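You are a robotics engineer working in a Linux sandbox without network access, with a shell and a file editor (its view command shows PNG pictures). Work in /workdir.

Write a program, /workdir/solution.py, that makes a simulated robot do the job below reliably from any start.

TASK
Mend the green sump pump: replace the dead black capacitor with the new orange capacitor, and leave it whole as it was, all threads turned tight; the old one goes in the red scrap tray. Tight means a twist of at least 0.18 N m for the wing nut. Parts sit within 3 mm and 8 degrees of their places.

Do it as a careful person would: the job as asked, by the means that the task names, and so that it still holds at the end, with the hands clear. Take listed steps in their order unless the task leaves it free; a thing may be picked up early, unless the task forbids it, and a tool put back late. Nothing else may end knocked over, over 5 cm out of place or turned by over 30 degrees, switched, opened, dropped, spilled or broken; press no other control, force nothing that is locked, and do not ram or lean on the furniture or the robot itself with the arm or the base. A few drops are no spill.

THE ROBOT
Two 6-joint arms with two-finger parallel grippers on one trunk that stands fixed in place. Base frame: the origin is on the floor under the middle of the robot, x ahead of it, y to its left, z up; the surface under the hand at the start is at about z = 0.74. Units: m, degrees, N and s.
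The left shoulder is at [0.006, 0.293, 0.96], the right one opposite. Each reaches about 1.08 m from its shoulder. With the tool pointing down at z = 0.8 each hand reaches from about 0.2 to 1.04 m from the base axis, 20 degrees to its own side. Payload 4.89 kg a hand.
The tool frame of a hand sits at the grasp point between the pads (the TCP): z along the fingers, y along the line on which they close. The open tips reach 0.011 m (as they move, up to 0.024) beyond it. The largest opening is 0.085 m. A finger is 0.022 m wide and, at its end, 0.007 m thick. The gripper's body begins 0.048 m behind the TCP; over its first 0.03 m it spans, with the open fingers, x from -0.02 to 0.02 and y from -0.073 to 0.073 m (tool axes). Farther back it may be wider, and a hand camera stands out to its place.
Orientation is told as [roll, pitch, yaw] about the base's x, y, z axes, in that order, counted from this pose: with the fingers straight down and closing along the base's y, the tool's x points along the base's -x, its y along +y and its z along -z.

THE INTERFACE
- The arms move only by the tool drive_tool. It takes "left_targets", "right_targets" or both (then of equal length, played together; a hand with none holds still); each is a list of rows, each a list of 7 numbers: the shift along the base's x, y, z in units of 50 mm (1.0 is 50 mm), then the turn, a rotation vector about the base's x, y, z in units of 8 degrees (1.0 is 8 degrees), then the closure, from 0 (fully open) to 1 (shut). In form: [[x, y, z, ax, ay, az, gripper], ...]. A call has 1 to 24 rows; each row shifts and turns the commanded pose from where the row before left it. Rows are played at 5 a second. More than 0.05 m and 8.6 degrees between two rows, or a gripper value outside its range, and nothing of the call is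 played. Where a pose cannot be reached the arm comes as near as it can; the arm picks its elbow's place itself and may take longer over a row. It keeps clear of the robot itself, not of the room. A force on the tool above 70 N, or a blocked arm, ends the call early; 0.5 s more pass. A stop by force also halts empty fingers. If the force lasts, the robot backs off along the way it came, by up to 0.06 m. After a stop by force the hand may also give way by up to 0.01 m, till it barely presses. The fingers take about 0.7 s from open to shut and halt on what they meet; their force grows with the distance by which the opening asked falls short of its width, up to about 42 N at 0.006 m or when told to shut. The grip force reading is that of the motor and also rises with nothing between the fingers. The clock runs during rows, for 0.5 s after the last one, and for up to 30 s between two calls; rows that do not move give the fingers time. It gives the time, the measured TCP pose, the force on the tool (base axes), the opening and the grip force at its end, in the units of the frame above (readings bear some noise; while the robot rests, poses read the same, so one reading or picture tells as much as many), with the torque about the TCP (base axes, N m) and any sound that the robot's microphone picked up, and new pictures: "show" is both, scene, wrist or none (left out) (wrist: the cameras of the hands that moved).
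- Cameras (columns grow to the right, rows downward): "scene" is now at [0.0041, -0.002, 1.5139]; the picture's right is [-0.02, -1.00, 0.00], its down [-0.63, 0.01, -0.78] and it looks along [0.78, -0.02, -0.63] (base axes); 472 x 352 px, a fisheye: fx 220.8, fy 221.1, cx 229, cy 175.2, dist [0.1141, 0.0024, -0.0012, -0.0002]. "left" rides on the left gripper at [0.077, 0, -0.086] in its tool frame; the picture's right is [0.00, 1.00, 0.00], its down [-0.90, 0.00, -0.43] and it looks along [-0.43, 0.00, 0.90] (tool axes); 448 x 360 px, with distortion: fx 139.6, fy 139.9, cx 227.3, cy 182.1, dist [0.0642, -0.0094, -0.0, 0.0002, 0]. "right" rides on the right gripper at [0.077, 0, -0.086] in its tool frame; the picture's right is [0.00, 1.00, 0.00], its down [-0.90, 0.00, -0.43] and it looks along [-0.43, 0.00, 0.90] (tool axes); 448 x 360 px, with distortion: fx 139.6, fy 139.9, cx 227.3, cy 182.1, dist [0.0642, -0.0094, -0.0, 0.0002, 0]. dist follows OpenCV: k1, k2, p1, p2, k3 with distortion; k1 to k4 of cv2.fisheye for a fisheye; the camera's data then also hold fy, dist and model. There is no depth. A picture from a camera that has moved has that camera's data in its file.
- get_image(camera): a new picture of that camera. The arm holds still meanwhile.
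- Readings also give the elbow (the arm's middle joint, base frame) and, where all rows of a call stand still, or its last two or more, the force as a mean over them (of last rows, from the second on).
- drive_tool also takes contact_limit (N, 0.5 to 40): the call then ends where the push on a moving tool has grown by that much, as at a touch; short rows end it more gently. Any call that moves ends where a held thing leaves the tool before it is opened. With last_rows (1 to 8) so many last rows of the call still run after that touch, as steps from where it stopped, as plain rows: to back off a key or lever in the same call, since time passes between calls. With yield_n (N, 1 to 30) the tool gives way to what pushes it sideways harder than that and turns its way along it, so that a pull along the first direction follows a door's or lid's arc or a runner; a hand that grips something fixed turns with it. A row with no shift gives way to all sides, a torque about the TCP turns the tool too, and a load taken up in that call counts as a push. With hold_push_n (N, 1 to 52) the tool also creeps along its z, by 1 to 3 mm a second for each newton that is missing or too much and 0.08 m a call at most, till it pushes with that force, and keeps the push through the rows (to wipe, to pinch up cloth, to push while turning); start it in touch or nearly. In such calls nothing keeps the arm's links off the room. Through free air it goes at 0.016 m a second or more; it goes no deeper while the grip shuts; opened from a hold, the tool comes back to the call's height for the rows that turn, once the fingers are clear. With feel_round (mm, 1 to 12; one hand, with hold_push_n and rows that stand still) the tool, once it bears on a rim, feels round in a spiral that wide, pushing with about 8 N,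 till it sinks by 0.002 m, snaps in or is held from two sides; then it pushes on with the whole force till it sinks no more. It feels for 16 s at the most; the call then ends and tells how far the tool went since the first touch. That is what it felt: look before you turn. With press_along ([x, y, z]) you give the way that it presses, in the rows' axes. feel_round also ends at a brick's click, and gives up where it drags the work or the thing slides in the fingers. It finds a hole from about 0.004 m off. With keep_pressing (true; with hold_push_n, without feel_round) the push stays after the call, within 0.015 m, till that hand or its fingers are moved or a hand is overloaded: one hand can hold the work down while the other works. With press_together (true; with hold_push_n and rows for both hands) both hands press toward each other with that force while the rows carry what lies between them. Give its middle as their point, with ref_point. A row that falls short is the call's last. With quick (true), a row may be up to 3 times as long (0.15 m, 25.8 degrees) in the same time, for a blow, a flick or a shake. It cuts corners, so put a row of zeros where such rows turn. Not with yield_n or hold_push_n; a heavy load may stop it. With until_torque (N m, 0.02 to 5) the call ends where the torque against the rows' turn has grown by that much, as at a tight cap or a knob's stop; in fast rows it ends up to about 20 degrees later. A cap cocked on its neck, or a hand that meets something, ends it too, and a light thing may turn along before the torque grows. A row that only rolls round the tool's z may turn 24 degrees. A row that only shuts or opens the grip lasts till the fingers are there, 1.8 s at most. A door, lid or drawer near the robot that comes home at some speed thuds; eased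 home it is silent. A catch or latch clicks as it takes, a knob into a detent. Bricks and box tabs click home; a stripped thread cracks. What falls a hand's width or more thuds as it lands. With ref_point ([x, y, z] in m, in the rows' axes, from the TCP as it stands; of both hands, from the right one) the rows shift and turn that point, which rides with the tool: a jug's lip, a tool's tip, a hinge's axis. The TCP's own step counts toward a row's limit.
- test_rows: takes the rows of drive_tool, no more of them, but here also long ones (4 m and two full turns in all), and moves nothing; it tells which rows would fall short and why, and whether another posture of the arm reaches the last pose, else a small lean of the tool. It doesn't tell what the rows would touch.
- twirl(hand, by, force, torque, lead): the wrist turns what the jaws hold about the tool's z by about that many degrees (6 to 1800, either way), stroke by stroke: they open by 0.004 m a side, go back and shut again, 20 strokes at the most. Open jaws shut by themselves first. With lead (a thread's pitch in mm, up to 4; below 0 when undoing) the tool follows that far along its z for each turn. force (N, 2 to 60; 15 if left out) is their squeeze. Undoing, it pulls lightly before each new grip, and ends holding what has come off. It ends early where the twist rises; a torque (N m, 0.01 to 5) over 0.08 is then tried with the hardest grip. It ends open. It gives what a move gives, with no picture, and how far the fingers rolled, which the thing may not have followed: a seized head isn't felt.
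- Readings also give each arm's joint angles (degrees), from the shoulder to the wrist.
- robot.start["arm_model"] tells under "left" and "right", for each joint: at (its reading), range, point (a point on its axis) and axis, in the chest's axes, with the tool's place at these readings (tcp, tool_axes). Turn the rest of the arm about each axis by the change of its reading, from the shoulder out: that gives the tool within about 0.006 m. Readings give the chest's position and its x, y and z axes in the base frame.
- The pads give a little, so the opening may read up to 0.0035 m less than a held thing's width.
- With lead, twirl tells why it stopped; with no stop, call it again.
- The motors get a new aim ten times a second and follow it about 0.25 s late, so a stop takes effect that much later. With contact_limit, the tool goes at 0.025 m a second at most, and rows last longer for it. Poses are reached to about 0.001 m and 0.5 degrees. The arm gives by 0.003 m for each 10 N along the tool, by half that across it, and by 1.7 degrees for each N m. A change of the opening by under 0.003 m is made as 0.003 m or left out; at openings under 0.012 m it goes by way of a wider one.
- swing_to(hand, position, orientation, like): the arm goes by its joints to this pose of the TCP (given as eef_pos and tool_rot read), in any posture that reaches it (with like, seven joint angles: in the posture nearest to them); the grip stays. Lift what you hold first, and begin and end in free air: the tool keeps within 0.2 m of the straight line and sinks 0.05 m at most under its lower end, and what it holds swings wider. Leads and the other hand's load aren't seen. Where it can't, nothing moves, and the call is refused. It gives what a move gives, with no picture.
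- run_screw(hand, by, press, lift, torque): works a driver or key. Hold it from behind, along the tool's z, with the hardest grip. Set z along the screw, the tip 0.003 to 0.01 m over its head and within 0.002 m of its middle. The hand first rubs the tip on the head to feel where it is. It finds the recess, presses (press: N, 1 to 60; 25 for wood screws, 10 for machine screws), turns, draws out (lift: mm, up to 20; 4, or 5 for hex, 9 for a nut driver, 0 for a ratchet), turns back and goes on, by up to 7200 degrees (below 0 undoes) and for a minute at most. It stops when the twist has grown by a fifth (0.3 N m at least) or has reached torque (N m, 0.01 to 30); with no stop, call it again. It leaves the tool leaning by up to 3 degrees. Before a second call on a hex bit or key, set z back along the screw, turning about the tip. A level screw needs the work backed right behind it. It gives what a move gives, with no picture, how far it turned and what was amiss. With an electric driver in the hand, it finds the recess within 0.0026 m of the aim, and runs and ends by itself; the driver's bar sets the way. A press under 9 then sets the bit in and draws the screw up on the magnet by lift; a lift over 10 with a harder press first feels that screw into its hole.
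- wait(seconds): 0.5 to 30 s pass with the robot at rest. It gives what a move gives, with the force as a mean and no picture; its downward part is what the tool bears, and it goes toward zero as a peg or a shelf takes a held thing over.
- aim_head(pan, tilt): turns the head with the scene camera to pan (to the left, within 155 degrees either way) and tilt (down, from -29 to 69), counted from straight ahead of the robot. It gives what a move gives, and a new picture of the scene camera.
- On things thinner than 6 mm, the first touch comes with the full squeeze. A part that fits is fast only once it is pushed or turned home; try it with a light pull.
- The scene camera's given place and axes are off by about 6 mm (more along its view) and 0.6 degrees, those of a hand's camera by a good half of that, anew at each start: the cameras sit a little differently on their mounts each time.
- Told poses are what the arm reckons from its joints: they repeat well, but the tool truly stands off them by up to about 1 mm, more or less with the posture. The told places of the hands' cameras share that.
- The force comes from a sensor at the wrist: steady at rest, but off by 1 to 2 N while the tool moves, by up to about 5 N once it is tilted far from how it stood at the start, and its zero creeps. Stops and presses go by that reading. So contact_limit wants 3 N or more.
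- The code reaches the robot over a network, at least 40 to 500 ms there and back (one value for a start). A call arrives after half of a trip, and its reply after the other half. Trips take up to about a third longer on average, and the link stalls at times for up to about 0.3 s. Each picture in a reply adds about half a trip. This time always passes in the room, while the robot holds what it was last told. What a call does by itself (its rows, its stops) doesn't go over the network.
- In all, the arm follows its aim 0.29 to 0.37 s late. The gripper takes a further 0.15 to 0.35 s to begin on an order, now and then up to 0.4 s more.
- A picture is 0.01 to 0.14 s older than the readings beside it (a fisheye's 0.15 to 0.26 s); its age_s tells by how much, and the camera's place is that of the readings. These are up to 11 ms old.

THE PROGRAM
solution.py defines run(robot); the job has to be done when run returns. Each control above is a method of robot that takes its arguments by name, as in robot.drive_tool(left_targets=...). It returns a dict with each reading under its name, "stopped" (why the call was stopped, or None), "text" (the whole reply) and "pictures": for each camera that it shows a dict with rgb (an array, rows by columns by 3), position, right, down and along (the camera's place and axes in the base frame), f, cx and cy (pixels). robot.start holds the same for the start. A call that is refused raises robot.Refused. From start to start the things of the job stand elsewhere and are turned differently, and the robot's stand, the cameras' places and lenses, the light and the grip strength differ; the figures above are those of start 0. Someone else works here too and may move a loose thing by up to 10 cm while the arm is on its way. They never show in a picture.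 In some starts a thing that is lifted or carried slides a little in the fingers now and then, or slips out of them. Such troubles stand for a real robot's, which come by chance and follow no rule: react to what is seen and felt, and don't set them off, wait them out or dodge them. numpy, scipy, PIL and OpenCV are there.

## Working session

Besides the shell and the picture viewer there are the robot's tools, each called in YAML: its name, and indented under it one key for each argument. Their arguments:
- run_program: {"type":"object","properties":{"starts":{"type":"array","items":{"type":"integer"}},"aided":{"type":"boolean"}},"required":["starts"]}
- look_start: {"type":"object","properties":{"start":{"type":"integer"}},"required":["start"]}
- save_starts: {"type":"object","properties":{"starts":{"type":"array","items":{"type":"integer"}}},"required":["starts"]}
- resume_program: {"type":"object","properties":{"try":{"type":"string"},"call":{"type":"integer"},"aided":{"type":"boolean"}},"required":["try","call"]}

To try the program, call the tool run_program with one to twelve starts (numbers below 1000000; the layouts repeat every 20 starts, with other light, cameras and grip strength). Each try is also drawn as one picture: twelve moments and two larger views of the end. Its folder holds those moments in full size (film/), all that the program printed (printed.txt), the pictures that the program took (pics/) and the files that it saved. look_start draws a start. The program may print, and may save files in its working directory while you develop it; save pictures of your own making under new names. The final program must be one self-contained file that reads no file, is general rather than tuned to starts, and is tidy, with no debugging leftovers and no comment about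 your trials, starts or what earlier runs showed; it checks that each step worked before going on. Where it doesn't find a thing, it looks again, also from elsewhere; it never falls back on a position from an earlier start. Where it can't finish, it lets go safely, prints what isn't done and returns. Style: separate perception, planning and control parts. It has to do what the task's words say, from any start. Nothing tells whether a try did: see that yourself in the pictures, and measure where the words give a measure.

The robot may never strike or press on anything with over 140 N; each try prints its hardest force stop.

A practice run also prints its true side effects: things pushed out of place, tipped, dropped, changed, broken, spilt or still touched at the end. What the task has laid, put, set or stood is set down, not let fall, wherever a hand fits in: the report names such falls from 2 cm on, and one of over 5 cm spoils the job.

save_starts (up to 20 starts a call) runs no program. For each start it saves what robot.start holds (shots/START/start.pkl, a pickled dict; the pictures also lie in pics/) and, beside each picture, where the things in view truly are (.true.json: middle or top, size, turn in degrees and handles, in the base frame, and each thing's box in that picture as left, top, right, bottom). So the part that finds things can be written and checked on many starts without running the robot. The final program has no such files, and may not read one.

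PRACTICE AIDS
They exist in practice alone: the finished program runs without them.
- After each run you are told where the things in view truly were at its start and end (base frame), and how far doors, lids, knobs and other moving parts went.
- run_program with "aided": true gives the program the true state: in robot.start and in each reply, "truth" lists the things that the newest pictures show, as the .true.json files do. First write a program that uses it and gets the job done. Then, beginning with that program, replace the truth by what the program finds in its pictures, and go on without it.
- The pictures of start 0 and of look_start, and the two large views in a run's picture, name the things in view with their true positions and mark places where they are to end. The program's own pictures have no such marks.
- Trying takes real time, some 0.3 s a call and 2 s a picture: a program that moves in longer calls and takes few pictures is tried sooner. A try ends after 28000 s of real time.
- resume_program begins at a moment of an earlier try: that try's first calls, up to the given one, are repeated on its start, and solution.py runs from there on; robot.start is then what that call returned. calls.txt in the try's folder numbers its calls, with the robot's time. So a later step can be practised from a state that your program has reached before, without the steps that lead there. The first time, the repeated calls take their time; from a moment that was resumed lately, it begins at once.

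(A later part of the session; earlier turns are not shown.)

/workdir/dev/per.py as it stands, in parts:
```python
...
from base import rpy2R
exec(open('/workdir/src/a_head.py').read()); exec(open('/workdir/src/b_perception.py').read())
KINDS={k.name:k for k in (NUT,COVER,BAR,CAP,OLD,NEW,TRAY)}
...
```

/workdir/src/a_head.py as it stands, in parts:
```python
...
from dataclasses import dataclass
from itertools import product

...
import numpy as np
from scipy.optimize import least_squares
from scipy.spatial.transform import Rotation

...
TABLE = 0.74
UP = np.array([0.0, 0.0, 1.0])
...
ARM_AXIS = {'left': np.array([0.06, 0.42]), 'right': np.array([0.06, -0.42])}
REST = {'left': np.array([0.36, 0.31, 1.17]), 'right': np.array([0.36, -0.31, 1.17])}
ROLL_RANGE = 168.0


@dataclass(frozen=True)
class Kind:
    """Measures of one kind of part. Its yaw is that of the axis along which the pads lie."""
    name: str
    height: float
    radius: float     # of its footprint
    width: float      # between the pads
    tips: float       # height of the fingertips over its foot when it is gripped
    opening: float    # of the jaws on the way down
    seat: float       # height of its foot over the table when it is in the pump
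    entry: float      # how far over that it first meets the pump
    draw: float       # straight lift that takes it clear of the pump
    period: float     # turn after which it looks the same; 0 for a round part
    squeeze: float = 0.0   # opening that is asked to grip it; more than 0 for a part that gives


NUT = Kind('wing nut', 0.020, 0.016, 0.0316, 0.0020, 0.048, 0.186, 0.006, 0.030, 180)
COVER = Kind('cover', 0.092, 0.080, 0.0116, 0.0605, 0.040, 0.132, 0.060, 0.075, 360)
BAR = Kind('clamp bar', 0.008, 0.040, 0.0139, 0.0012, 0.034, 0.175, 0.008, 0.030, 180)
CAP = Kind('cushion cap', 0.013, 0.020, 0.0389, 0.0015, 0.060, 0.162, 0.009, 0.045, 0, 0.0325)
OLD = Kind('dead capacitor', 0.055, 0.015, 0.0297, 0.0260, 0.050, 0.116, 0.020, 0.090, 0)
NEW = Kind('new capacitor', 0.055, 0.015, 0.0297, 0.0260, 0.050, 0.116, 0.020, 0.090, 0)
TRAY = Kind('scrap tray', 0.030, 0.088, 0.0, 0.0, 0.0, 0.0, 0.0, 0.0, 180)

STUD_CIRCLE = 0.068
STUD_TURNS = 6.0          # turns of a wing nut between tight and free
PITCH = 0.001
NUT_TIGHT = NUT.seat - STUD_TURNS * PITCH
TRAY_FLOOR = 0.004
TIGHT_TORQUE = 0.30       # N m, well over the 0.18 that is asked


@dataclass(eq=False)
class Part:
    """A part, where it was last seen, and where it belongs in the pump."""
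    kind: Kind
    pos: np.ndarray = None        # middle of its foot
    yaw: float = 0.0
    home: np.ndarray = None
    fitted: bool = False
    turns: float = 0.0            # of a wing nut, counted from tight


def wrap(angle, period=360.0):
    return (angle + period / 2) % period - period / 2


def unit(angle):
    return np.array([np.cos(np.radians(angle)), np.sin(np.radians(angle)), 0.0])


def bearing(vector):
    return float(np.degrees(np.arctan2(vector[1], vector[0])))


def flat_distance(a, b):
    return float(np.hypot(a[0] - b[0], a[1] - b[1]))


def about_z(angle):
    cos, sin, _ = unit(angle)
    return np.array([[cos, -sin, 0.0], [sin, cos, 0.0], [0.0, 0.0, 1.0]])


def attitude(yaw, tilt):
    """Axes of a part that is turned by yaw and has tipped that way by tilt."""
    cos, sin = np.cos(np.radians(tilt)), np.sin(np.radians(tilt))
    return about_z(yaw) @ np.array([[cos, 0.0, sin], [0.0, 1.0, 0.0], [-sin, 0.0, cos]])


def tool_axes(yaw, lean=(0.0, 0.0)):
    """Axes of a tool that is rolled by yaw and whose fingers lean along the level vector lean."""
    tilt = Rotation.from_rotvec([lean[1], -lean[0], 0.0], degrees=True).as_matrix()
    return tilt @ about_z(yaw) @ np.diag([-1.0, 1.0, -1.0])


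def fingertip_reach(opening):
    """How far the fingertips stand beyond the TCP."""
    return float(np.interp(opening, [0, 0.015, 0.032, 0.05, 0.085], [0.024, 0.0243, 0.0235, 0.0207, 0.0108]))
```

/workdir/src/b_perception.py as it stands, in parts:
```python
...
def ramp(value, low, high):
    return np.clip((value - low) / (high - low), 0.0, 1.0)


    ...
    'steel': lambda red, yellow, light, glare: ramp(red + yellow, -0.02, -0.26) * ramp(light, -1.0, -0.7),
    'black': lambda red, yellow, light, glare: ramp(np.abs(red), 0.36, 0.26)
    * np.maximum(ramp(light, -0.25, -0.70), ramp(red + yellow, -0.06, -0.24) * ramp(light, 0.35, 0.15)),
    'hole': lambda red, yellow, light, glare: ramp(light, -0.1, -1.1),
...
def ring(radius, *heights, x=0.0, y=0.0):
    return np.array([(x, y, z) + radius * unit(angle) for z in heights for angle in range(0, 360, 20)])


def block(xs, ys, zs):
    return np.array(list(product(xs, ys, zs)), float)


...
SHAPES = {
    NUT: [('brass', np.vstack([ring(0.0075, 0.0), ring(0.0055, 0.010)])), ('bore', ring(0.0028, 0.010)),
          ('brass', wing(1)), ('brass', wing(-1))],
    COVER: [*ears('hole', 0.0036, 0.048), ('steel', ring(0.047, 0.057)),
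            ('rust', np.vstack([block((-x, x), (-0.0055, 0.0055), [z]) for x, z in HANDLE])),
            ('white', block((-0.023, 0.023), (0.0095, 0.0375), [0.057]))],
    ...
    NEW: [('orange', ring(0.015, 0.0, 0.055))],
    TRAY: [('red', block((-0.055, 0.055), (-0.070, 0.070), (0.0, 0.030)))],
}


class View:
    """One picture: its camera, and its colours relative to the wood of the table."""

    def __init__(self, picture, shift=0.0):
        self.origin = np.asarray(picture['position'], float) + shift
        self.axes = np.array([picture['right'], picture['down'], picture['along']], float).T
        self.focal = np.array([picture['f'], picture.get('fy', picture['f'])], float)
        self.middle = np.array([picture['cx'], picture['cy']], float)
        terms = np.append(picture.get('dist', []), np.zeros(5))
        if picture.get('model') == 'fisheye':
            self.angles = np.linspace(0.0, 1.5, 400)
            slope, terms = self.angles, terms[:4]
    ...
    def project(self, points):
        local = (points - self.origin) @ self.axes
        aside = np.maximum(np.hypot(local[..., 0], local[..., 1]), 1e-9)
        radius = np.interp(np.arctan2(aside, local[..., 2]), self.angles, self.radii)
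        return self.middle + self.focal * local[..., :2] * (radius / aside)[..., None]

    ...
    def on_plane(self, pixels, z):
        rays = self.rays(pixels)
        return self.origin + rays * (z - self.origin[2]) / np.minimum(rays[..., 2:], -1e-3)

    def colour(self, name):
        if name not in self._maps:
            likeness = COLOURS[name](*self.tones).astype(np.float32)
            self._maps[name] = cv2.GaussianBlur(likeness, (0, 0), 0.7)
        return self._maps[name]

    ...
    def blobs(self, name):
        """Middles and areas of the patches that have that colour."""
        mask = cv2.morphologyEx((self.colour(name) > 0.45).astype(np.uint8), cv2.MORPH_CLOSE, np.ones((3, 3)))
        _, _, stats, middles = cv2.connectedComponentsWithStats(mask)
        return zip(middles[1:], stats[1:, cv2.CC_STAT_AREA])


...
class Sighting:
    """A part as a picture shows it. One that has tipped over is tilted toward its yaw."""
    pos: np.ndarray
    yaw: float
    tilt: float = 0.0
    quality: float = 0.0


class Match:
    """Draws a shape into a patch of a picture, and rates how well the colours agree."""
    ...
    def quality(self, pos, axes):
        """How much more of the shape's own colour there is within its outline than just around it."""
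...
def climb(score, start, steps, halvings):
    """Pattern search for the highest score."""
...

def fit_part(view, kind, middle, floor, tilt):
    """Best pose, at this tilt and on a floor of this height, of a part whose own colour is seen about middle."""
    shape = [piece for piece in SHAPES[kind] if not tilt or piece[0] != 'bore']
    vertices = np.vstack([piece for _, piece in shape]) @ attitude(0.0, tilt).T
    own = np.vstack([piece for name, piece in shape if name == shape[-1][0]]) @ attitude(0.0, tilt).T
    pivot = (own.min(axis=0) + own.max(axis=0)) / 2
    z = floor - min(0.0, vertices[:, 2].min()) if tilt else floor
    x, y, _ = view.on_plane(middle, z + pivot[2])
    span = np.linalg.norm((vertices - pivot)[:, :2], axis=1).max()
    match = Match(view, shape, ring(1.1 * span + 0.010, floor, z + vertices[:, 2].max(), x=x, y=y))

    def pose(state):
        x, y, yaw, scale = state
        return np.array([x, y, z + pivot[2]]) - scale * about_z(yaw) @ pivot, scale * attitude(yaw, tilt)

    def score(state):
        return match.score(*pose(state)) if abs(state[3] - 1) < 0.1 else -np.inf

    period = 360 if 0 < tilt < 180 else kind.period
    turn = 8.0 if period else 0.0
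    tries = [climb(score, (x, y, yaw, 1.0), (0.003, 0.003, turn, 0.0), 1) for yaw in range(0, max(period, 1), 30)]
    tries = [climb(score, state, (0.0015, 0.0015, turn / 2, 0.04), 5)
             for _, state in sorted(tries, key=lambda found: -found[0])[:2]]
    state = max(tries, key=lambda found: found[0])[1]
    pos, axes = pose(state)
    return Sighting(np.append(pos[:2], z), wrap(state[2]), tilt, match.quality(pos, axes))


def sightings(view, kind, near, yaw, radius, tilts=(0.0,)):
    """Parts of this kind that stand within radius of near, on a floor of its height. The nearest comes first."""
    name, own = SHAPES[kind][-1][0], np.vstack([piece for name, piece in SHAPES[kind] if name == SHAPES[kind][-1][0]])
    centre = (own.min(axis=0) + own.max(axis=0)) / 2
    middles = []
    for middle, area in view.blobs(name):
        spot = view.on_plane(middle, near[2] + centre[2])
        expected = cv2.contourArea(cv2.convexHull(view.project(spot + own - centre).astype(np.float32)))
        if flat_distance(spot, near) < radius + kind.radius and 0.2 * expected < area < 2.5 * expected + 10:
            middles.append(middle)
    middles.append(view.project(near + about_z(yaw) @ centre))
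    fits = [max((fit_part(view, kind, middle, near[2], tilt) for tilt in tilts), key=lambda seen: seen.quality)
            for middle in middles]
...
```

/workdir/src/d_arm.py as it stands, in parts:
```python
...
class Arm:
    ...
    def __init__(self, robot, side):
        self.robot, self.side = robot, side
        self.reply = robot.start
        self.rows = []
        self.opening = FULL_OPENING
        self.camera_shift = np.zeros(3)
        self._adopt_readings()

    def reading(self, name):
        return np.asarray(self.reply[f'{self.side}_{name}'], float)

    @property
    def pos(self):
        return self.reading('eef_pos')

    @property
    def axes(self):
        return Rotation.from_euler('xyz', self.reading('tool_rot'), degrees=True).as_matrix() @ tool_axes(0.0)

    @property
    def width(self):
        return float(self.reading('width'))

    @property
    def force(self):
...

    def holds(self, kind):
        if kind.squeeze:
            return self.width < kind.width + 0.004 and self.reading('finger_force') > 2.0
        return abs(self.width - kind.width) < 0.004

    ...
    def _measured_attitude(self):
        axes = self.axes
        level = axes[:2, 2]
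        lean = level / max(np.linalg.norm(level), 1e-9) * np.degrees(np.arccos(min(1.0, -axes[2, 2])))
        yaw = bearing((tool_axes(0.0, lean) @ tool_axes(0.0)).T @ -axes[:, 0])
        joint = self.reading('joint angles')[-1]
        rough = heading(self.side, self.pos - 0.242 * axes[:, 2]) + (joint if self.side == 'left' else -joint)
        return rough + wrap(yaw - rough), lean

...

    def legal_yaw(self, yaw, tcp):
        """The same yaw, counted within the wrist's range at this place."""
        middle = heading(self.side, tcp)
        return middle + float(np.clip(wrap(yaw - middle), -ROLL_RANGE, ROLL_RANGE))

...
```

View /workdir/tmp/m1.png

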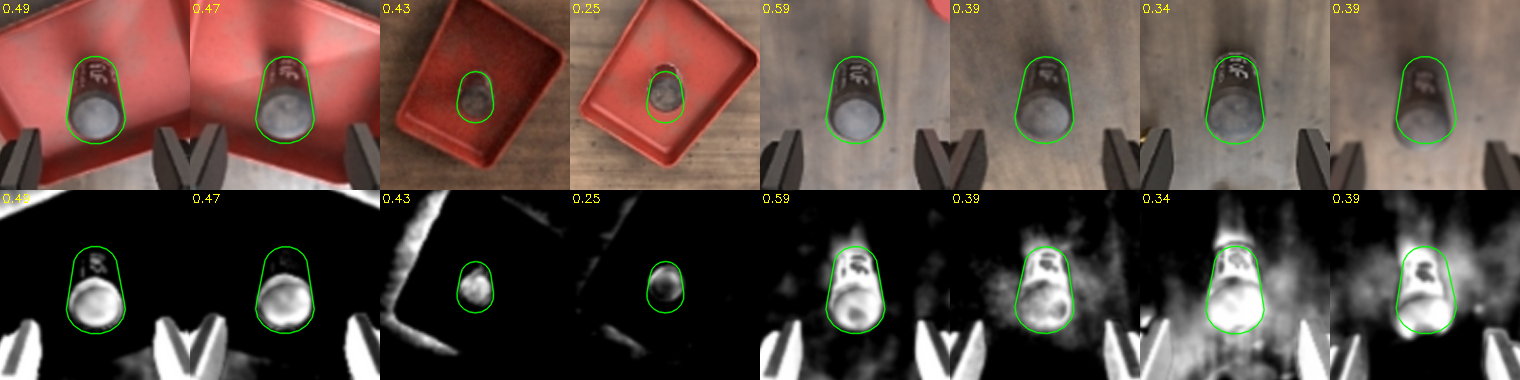

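```bash
cd /workdir; cp -r src tmp/src_stub; python3 - <<'E'
s=open('src/a_head.py').read()
s=s.replace("from itertools import product","from itertools import permutations, product")
s=s.replace("from scipy.optimize import least_squares\n","")
a=s.index("@dataclass(frozen=True)\nclass Kind"); b=s.index("STUD_CIRCLE =")
s=s[:a]+'''@dataclass(frozen=True)
class Kind:
    """Measures of one kind of part. Its yaw is that of the axis along which the pads lie."""
    name: str
    height: float
    radius: float           # of its footprint
    period: float           # turn after which it looks the same; 0 for a round part
    width: float = 0.0      # between the pads
    tips: float = 0.0       # height of the fingertips over its foot when it is gripped
    opening: float = 0.0    # of the jaws on the way down
    seat: float = 0.0       # height of its foot over the table when it is in the pump
    entry: float = 0.0      # how far over that it first meets the pump
    play: float = 0.0       # a touch within this height of the seat means that it has gone in
    draw: float = 0.0       # straight lift that takes it clear of the pump
    press: float = 0.0      # N with which it is pushed home
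    squeeze: float = 0.0    # opening that is asked to grip it; more than 0 for a part that gives


NUT = Kind('wing nut', 0.020, 0.016, 180, 0.0316, 0.0020, 0.048, 0.186, 0.006, 0.0025, 0.030)
COVER = Kind('cover', 0.092, 0.080, 360, 0.0116, 0.0605, 0.066, 0.132, 0.060, 0.0120, 0.075, 8.0)
BAR = Kind('clamp bar', 0.008, 0.040, 180, 0.0139, 0.0012, 0.034, 0.175, 0.008, 0.0055, 0.030, 34.0)
CAP = Kind('cushion cap', 0.013, 0.020, 0, 0.0389, 0.0015, 0.060, 0.162, 0.009, 0.0040, 0.045, 6.0, 0.036)
OLD = Kind('dead capacitor', 0.055, 0.015, 0, 0.0297, 0.0260, 0.050, 0.116, 0.020, 0.0100, 0.090)
NEW = Kind('new capacitor', 0.055, 0.015, 0, 0.0297, 0.0260, 0.050, 0.116, 0.020, 0.0100, 0.090, 14.0)
TRAY = Kind('scrap tray', 0.030, 0.088, 180)


@dataclass(frozen=True)
class Lying:
    """How a part lies when it has tipped over, and how it is stood up again."""
    tilt: float
    along: float            # how far from its foot the jaws take it
    pitches: tuple = ()     # of the hand, at the grip and at the release


LYING = {NUT: Lying(98.0, 0.016, (8.0, -58.0)), NEW: Lying(90.0, 0.036, (35.0, -55.0)), OLD: Lying(90.0, 0.028)}

'''+s[b:]
s=s.replace('''    yaw: float = 0.0
    home: np.ndarray = None
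    fitted: bool = False
    turns: float = 0.0            # of a wing nut, counted from tight
''','''    yaw: float = 0.0
    tilt: float = 0.0             # toward its yaw, if it has tipped over
    home: np.ndarray = None
    fitted: bool = False
    turns: float = 0.0            # of a wing nut, counted from tight

    def point(self, along):
        """The point on its axis that is so far from its foot."""
        return self.pos + attitude(self.yaw, self.tilt)[:, 2] * along
''')
s=s.replace("TRAY_FLOOR = 0.004\n","TRAY_FLOOR = 0.004\nTRAY_HALF = np.array([0.052, 0.067])\n")
s=s.replace('''def about_z(angle):''','''def at_height(point, z):
    return np.array([point[0], point[1], z], float)


def about_z(angle):''')
open('src/a_head.py','w').write(s)

s=open('src/b_perception.py').read()
s=s.replace('''    'black': lambda red, yellow, light, glare: ramp(np.abs(red), 0.36, 0.26)
    * np.maximum(ramp(light, -0.25, -0.70), ramp(red + yellow, -0.06, -0.24) * ramp(light, 0.35, 0.15)),''','''    'black': lambda red, yellow, light, glare: ramp(red, -0.36, -0.26) * ramp(red, 0.55, 0.35)
    * np.maximum(ramp(light, -0.15, -0.60), ramp(red + yellow, -0.08, -0.22) * ramp(light, 0.35, 0.15)),''')
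s=s.replace('''    TRAY: [('red', block((-0.055, 0.055), (-0.070, 0.070), (0.0, 0.030)))],
}

''','''    TRAY: [('red', block((-0.055, 0.055), (-0.070, 0.070), (0.0, 0.030)))],
}
LEAST_QUALITY = {NUT: 0.33, COVER: 0.28, BAR: 0.40, CAP: 0.50, OLD: 0.22, NEW: 0.45, TRAY: 0.50}


def corners(kind, own=False):
    """All corners of a part's shape, or only those of the pieces that have its own colour."""
    return np.vstack([piece for name, piece in SHAPES[kind] if not own or name == SHAPES[kind][-1][0]])


def foot_height(kind, axes):
    """Height over the floor of the foot of a part that rests on it with these axes."""
    return max(0.0, -(corners(kind) @ axes[2]).min())

''')
s=s.replace('''    def colour(self, name):''','''    def area(self, points):
        return cv2.contourArea(cv2.convexHull(self.project(points).astype(np.float32)))

    def colour(self, name):''')
s=s.replace('''    """A part as a picture shows it. One that has tipped over is tilted toward its yaw."""
    pos: np.ndarray
    yaw: float
    tilt: float = 0.0
    quality: float = 0.0
''','''    """A part as a picture shows it."""
    pos: np.ndarray
    yaw: float
    tilt: float
    quality: float
    eye: np.ndarray     # where the camera was
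''')
a=s.index("def fit_part(")
s=s[:a]+'''def fit_part(view, kind, middle, floor, tilt):
    """Best pose, at this tilt and on a floor of this height, of a part whose own colour is seen about middle."""
    shape = [piece for piece in SHAPES[kind] if not tilt or piece[0] != 'bore']
    vertices, own = (corners(kind, own) @ attitude(0.0, tilt).T for own in (False, True))
    pivot = (own.min(axis=0) + own.max(axis=0)) / 2
    z = floor + foot_height(kind, attitude(0.0, tilt))
    x, y, _ = view.on_plane(middle, z + pivot[2])
    span = np.linalg.norm((vertices - pivot)[:, :2], axis=1).max()
    match = Match(view, shape, ring(1.1 * span + 0.010, floor, z + vertices[:, 2].max(), x=x, y=y))

    def pose(state):
        x, y, yaw, scale = state
        return np.array([x, y, z + pivot[2]]) - scale * about_z(yaw) @ pivot, scale * attitude(yaw, tilt)

    def score(state):
        return match.score(*pose(state)) if abs(state[3] - 1) < 0.1 else -np.inf

    period = 360 if tilt else kind.period
    turn = 8.0 if period else 0.0
    tries = [climb(score, (x, y, yaw, 1.0), (0.003, 0.003, turn, 0.0), 1) for yaw in range(0, max(period, 1), 30)]
    tries = [climb(score, state, (0.0015, 0.0015, turn / 2, 0.04), 5)
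             for _, state in sorted(tries, key=lambda found: -found[0])[:2]]
    top, state = max(tries, key=lambda found: found[0])
    pos, axes = pose(state)
    return top / match.zoom ** 2, Sighting(at_height(pos, z), wrap(state[2]), tilt, match.quality(pos, axes), view.origin)


def sightings(view, kind, near, yaw, radius, may_lie=False):
    """Parts of this kind within radius of near, on a floor of its height. The nearest comes first."""
    own = corners(kind, own=True)
    centre = (own.min(axis=0) + own.max(axis=0)) / 2
    middles = [view.project(near + about_z(yaw) @ centre)]
    for middle, area in view.blobs(SHAPES[kind][-1][0]):
        spot = view.on_plane(middle, near[2] + centre[2])
        if flat_distance(spot, near) < radius + kind.radius and 0.2 < area / view.area(spot + own - centre) < 3.0:
            middles.append(middle)
    tilts = (0.0, LYING[kind].tilt) if may_lie and kind in LYING else (0.0,)
    fits = [max((fit_part(view, kind, middle, near[2], tilt) for tilt in tilts), key=lambda fit: fit[0])[1]
            for middle in middles if np.all((middle >= 0) & (middle < view.size))]
    fits = [seen for seen in fits if seen.quality > LEAST_QUALITY[kind] and flat_distance(seen.pos, near) < radius]
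    return sorted(fits, key=lambda seen: flat_distance(seen.pos, near) - 0.05 * seen.quality)


def agreed(seen):
    """The best of the sightings that a picture taken from elsewhere bears out; None if there is none."""
    def worth(sighting):
        return sighting.quality - 0.3 * np.linalg.norm(sighting.pos - sighting.eye)

    pairs = [(2 * worth(a) + worth(b), a) for a, b in permutations(seen, 2)
             if np.linalg.norm(a.eye - b.eye) > 0.08 and a.tilt == b.tilt and flat_distance(a.pos, b.pos) < 0.025]
    return max(pairs, key=lambda pair: pair[0])[1] if pairs else None


def merged(first, second, first_axes, second_axes, period):
    """One sighting from two between which the hand has rolled, and the camera offset that parts them."""
    offset = np.append(np.linalg.solve((first_axes - second_axes)[:2, :2], (first.pos - second.pos)[:2]), 0.0)
    pos = at_height(second.pos - second_axes @ offset, second.pos[2])
    yaw = second.yaw + wrap(first.yaw - second.yaw, period or 360) / 2
    return Sighting(pos, yaw, second.tilt, second.quality, second.eye), offset


def find_pump(view):
    """Foot of the pump, roughly, from its green body; None if the picture doesn't show it."""
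    fits = []
    for middle, area in view.blobs('green'):
        x, y, _ = view.on_plane(middle, TABLE + 0.04)
        if 0.3 < x < 1.1 and abs(y) < 0.7:
            fits.append((abs(np.log(area / view.area(ring(0.045, TABLE, TABLE + 0.10, x=x, y=y)))), x, y))
    return np.array([*min(fits)[1:], TABLE]) if fits and min(fits)[0] < 0.9 else None


def stud_circle(studs):
    """Foot and yaw of the pump from the places of its three studs."""
    centre = at_height(np.mean(studs, axis=0), TABLE)
    return centre, bearing(sum(about_z(-120 * k) @ (stud - centre) for k, stud in enumerate(studs)))


def pump_pose(view, rough):
    """Foot and yaw of the closed pump, from its cover and wing nuts; None if the picture doesn't show them."""
    for cover in sightings(view, COVER, rough + UP * COVER.seat, 0.0, 0.10):
        studs = [cover.pos + STUD_CIRCLE * unit(cover.yaw - 90 + 120 * k) for k in range(3)]
        nuts = [sightings(view, NUT, at_height(stud, TABLE + NUT_TIGHT), 0.0, 0.015) for stud in studs]
        if all(nuts):
            return stud_circle([seen[0].pos for seen in nuts])
    return None


def sag(view, kind, pos, axes, down):
    """How far along down a held part is seen to be from the pose that it should have."""
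    vertices = pos + corners(kind) @ axes.T
    match = Match(view, SHAPES[kind], np.vstack([vertices - 0.005 * down, vertices + 0.02 * down]))

    def score(state):
        return match.score(pos + state[0] * down + state[1] * axes[:, 1], axes)

    tries = [climb(score, (depth, 0.0), (0.002, 0.001), 4) for depth in (0.0, 0.006, 0.012)]
    return float(max(tries, key=lambda found: found[0])[1][0])


'''
open('src/b_perception.py','w').write(s)
E
cat > src/c_planning.py <<'E'
# ======================================================================================
# Planning
# ======================================================================================

@dataclass(frozen=True)
class Grasp:
    """How a hand stands at a part: its roll, and its tilt about the line on which the jaws close."""
    side: str
    yaw: float
    pitch: float = 0.0

    @property
    def lean(self):
        return self.pitch * unit(self.yaw)[:2]

    @property
    def axes(self):
        return tool_axes(self.yaw, self.lean)

    def tcp(self, kind, foot, tips):
        """TCP that brings the fingertips so high over foot, with the jaws as wide as a part of this kind."""
        bite = 0.003
        return foot + UP * (tips + bite) - self.axes[:, 2] * (fingertip_reach(kind.width) - bite)

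    def on(self, part):
        """TCP at which the jaws are shut on the part."""
        if not part.tilt:
            return self.tcp(part.kind, part.pos, part.kind.tips)
        floor = part.pos[2] - foot_height(part.kind, attitude(0.0, part.tilt))
        tips = 0.0012 + 0.011 * abs(unit(self.pitch)[1])
        return self.tcp(part.kind, at_height(part.point(LYING[part.kind].along), floor), tips)

    def over(self, part):
        """TCP from which the hand looks at the part."""
        middle = at_height(part.point(part.kind.height / 2), part.pos[2])
        return within_reach(self.side, self.tcp(part.kind, middle, part.kind.height + 0.02), self.axes)


def heading(side, tcp):
    """Tool yaw at which the wrist's last joint stands in the middle of its range."""
    offset = tcp[:2] - ARM_AXIS[side]
    aside = np.degrees(np.arcsin(min(1.0, 0.134 / np.linalg.norm(offset))))
    return bearing(offset) + (aside if side == 'left' else -aside)


def spare_reach(side, tcp, axes):
    """How much farther the arm could stretch at this pose."""
    wrist = tcp - WRIST * axes[:, 2]
    offset = wrist[:2] - ARM_AXIS[side]
    outward = axes[:2, 2] @ offset / np.linalg.norm(offset)
    rise = wrist[2] - 0.1 * outward - 0.96
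    level = np.sqrt(max(0.817 ** 2 - rise ** 2, 0.0)) + 0.1 * np.sqrt(1 - outward ** 2)
    return float(np.hypot(level, 0.134) - np.linalg.norm(offset))


def within_reach(side, tcp, axes):
    """The point, drawn toward the arm as far as it has to be."""
    offset = np.append(tcp[:2] - ARM_AXIS[side], 0.0)
    return tcp - offset / np.linalg.norm(offset) * max(0.0, 0.006 - spare_reach(side, tcp, axes))


def column(side, tcp, axes, top):
    """Points on the way from tcp up to the height top, straight up as far as the arm reaches."""
    heights = np.linspace(tcp[2], top, int(np.ceil(max(top - tcp[2], 0.0) / 0.04)) + 1)
    return [tcp] + [within_reach(side, at_height(tcp, z), axes) for z in heights[1:]]


def hand_spheres(opening):
    """Spheres (x, y, z, radius in the tool's frame) that enclose fingers, body, camera and wrist."""
    y = opening / 2
    fingers = [(0, y + 0.002, 0.012, 0.012), (0, y + 0.004, -0.010, 0.013), (0, y + 0.014, -0.030, 0.017),
               (0, 0.028 + y / 2, -0.052, 0.022), (0, 0.050, -0.075, 0.022)]
    body = [(0, 0, -0.075, 0.030), (0, 0, -0.105, 0.040), (0, 0, -0.140, 0.042), (0, 0, -0.180, 0.045),
            (0, 0, -WRIST, 0.060), (0.080, 0, -0.100, 0.028), (0.065, 0, -0.130, 0.030)]
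    return np.array(fingers + [(x, -y, z, r) for x, y, z, r in fingers] + body, float)


def nearest_side(*places):
    """The arm that has less far to go to the farthest of these places."""
    return min(ARM_AXIS, key=lambda side: max(flat_distance(place, ARM_AXIS[side]) for place in places))


def clear_of_other_arm(side, spots):
    return np.linalg.norm(spots[..., :2] - REST['left' if side == 'right' else 'right'][:2], axis=-1) > 0.30


class Bench:
    """What stands on the table, as upright cylinders (x, y, radius, top), and ways among them."""

    def __init__(self, centre, parts, bare):
        self.centre, self.yaw = centre, 0.0
        self.parts = parts
        self.bare = bare

    def on_pump(self, x, y, z):
        return self.centre + about_z(self.yaw) @ np.array([x, y, z])

    def stud(self, index, z):
        return self.centre + STUD_CIRCLE * unit(self.yaw + 120 * index) + UP * z

    def cylinders(self, skip=None):
        rows = [(*self.centre[:2], 0.062, TABLE + 0.135), (*self.centre[:2], 0.040, TABLE + 0.185),
                (*self.on_pump(0.045, -0.080, 0)[:2], 0.024, TABLE + 0.10),
                (*self.on_pump(0.040, 0.066, 0)[:2], 0.020, TABLE + 0.135)]
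        for index in range(3):
            x, y, _ = self.stud(index, 0)
            rows += [(x, y, 0.012, TABLE + 0.135), (x, y, 0.004, TABLE + 0.192)]
        for part in self.parts:
            if part is not skip and part.pos is not None:
                x, y, _ = part.point(part.kind.height / 2)
                radius = part.kind.radius + (part.kind.height / 3 if part.tilt else 0.0)
                rows.append((x, y, radius, part.pos[2] + part.kind.height))
        return np.array(rows)

    @staticmethod
    def clearance(tcp, axes, opening, cylinders):
        spheres = hand_spheres(opening)
        middles = tcp + spheres[:, :3] @ axes.T
        aside = np.linalg.norm(middles[:, None, :2] - cylinders[:, :2], axis=2) - cylinders[:, 2]
        above = middles[:, None, 2] - cylinders[:, 3]
        gaps = np.hypot(np.maximum(aside, 0), np.maximum(above, 0)) + np.minimum(np.maximum(aside, above), 0)
        return float((gaps - spheres[:, 3:]).min(initial=1.0))

    def cruise_height(self, start, goal, hang, span, skip):
        """TCP height at which a hand of this span, and a load that hangs so far below it, clears the way."""
        cylinders = self.cylinders(skip)
        way = np.linspace(start[:2], goal[:2], 30)
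        aside = np.linalg.norm(way[:, None] - cylinders[:, :2], axis=2).min(axis=0) - cylinders[:, 2]
        top = cylinders[aside < span, 3].max(initial=TABLE + 0.02)
        return max(top + 0.015 + hang, min(start[2], goal[2]))

    def room_to_roll(self, part, grasp, first, last):
        """Tells whether the hand can roll from first to last over the part. The bench behind the pump is unknown."""
        if part.fitted:
            return True
        tcp, cylinders = grasp.over(part), self.cylinders(part)
        return part.pos[0] < self.centre[0] + 0.03 and all(
            self.clearance(tcp, tool_axes(yaw, grasp.lean), part.kind.opening, cylinders) > 0.008
            for yaw in np.linspace(first, last, 13))

    def rate(self, grasp, part, tcp, in_pump):
        """Cost of holding the part with this grasp at this TCP, or None if that can't be done."""
        kind, axes = part.kind, grasp.axes
        if abs(wrap(grasp.yaw - heading(grasp.side, tcp - WRIST * axes[:, 2]))) > ROLL_RANGE - 12:
            return None
        if spare_reach(grasp.side, tcp + UP * (kind.draw if in_pump else 0.05), axes) < 0.008:
            return None
        if in_pump:
            return abs(grasp.pitch)
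        cylinders = self.cylinders(part)
        within_tray = np.linalg.norm(cylinders[:, :2] - tcp[:2], axis=1) + 0.05 < cylinders[:, 2]
        room = min(self.clearance(point, axes, kind.opening, cylinders[~within_tray])
                   for point in column(grasp.side, tcp, axes, TABLE + 0.27))
        camera_away = 3 * (1 - unit(grasp.yaw)[0]) if tcp[0] > self.centre[0] - 0.05 else 0.0
        return abs(grasp.pitch) + camera_away + 1000 * max(0.0, 0.025 - room) if room > 0.003 else None

    def yaws(self, part, in_pump):
        """Tool yaws at which the jaws fit the part, in the pump or as it is on the table."""
        if part.kind is NUT and in_pump:
            return [bearing(part.home - self.centre) + turn + flip for turn in (0, -20, 20) for flip in (0, 180)]
        if in_pump:
            return [self.yaw + 90, self.yaw - 90]
        if part.kind.period == 0 and not part.tilt:
            return list(np.arange(-180.0, 180.0, 15.0))
        return [part.yaw, part.yaw + 180]

    def best_pair(self, part, takes, puts, goal, tips, into_pump):
        """Cheapest pair of one of the grasps at the part and one of those at its goal, with its cost."""
        takes = [(self.rate(grasp, part, grasp.on(part), part.fitted), grasp) for grasp in takes]
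        takes = [(cost, grasp) for cost, grasp in takes if cost is not None]
        puts = [(self.rate(grasp, part, grasp.tcp(part.kind, goal, tips), into_pump), grasp) for grasp in puts if takes]
        pairs = []
        for (take_cost, take), (put_cost, put) in product(takes, puts):
            turn = wrap(put.yaw - take.yaw)
            askew = part.kind is COVER and into_pump and abs(wrap(part.yaw + turn - self.yaw - 90)) > 1
            if put_cost is not None and not askew:
                pairs.append((take_cost + put_cost + abs(turn) / 200 + abs(wrap(take.yaw)) / 2000, take, put))
        return min(pairs, key=lambda pair: pair[0], default=None)

    def plan_transfer(self, side, part, goal, into_pump, max_pitch):
        """Cost and grasps of the best way to bring the part to its goal; None if there is none."""
        if part.tilt and LYING[part.kind].pitches:
            down, up = LYING[part.kind].pitches
            puts = [Grasp(side, heading(side, goal) + turn, up) for turn in (-90, 90, -65, 65, -40, 40)]
            plan = self.best_pair(part, [Grasp(side, part.yaw + 180, down)], puts, goal, LYING[part.kind].along, False)
            if plan:
                return -1.0, plan[1], plan[2]
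        best = None
        firsts = self.yaws(part, part.fitted)
        seconds = self.yaws(part, True) if into_pump else firsts[0] + np.arange(0.0, 360.0, 15.0)
        for pitch in sorted(np.arange(-max_pitch, max_pitch + 0.1, 1.5), key=abs):
            if best and best[0] <= 2 * abs(pitch):
                break
            takes, puts = ([Grasp(side, yaw, pitch) for yaw in yaws] for yaws in (firsts, seconds))
            plan = self.best_pair(part, takes, puts, goal, 0.0 if part.tilt else part.kind.tips, into_pump)
            if plan and (best is None or plan[0] < best[0]):
                best = plan
        return best

    def stud_grasp(self, side, nut):
        """The most upright grasp with which the hand reaches a wing nut on its stud; None if there is none."""
        yaws = sorted(self.yaws(nut, True), key=lambda yaw: abs(wrap(yaw - heading(side, nut.home))))
        for pitch, yaw in product(np.arange(0.0, 18.1, 1.5), yaws):
            grasp = Grasp(side, yaw, pitch)
            if self.rate(grasp, nut, grasp.tcp(NUT, nut.home, NUT.tips), True) is not None:
                return grasp
        return None

    def parking_places(self, part, sides):
        """Bare spots between the robot and the pump that the hands named reach, the best first."""
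        grid = np.mgrid[-0.30:0.031:0.01, -0.30:0.301:0.01].reshape(2, -1).T
        spots = self.centre[:2] + grid
        usable = spots[:, 0] > 0.30
        for side in sides:
            usable &= np.abs(np.linalg.norm(spots - ARM_AXIS[side], axis=1) - 0.59) < 0.23
            usable &= clear_of_other_arm(side, spots)
        crowding = np.zeros(len(spots))
        for x, y, radius, top in self.cylinders(part):
            gap = np.hypot(spots[:, 0] - x, spots[:, 1] - y) - radius
            wanted = max(0.125 if top > TABLE + 0.10 else 0.06, part.kind.radius + 0.035)
            usable &= gap > part.kind.radius + 0.015
            crowding = np.maximum(crowding, wanted - gap)
        footprint = np.vstack([ring(radius, TABLE) for radius in np.linspace(0.0, part.kind.radius + 0.04, 4)])
        spots, grid, crowding = spots[usable], grid[usable], crowding[usable]
        strange = 1 - self.bare(np.pad(spots, ((0, 0), (0, 1)))[:, None] + footprint).mean(axis=1)
        own_side = np.mean([ARM_AXIS[side] for side in sides], axis=0)
        cost = np.linalg.norm(grid, axis=1) + 0.3 * np.linalg.norm(spots - own_side, axis=1)
        places = []
        for spot in spots[np.argsort(cost + 20 * crowding + 2 * np.maximum(strange - 0.05, 0.0))]:
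            if len(places) < 5 and all(flat_distance(spot, place) > 0.06 for place in places):
                places.append(at_height(spot, TABLE))
        return places

    def lookouts(self, side, near):
        """Poses (TCP, yaw) high over the bench from which to search it, beginning about near."""
        spots = [near[:2] + offset for offset in ((-0.02, 0.0), (-0.06, 0.11), (-0.06, -0.11))]
        spots += sorted((self.centre[:2] + offset for offset in product((-0.20, 0.06), (-0.24, 0.0, 0.24))),
                        key=lambda spot: flat_distance(spot, near))
        spots = [within_reach(side, at_height(spot, TABLE + 0.31), tool_axes(0.0)) for spot in spots]
        return [(spot, yaw) for yaw in (0.0, 150.0) for spot in spots if clear_of_other_arm(side, spot)]


E
sed -i 's/^ROLL_RANGE = 168.0/ROLL_RANGE = 168.0\nWRIST = 0.242             # from the TCP back to the middle of the wrist/' src/a_head.py
python3 - <<'E'
s=open('/workdir/src/d_arm.py').read()
s=s.replace("self.pos - 0.242 * axes[:, 2]","self.pos - WRIST * axes[:, 2]")
s=s.replace("        self.camera_shift = np.zeros(3)\n","        self.camera_shifts = []\n")
s=s.replace('''            return self.width < kind.width + 0.004 and self.reading('finger_force') > 2.0''','''            return kind.squeeze + 0.0004 < self.width < kind.width + 0.004''')
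s=s.replace('''    def holds(self, kind):''','''    @property
    def camera_shift(self):
        """How far the hand's camera has been found to sit off its told place, in the tool's frame."""
        return np.median(self.camera_shifts, axis=0) if self.camera_shifts else np.zeros(3)

    def holds(self, kind):''')
s=s.replace('''    def legal_yaw(self, yaw, tcp):
        """The same yaw, counted within the wrist's range at this place."""
        middle = heading(self.side, tcp)''','''    def legal_yaw(self, yaw, tcp, lean=(0.0, 0.0)):
        """The same yaw, counted within the wrist's range at this place."""
        middle = heading(self.side, tcp - WRIST * tool_axes(0.0, lean)[:, 2])''')
open('/workdir/src/d_arm.py','w').write(s)
E
```

```text
(no output)
```

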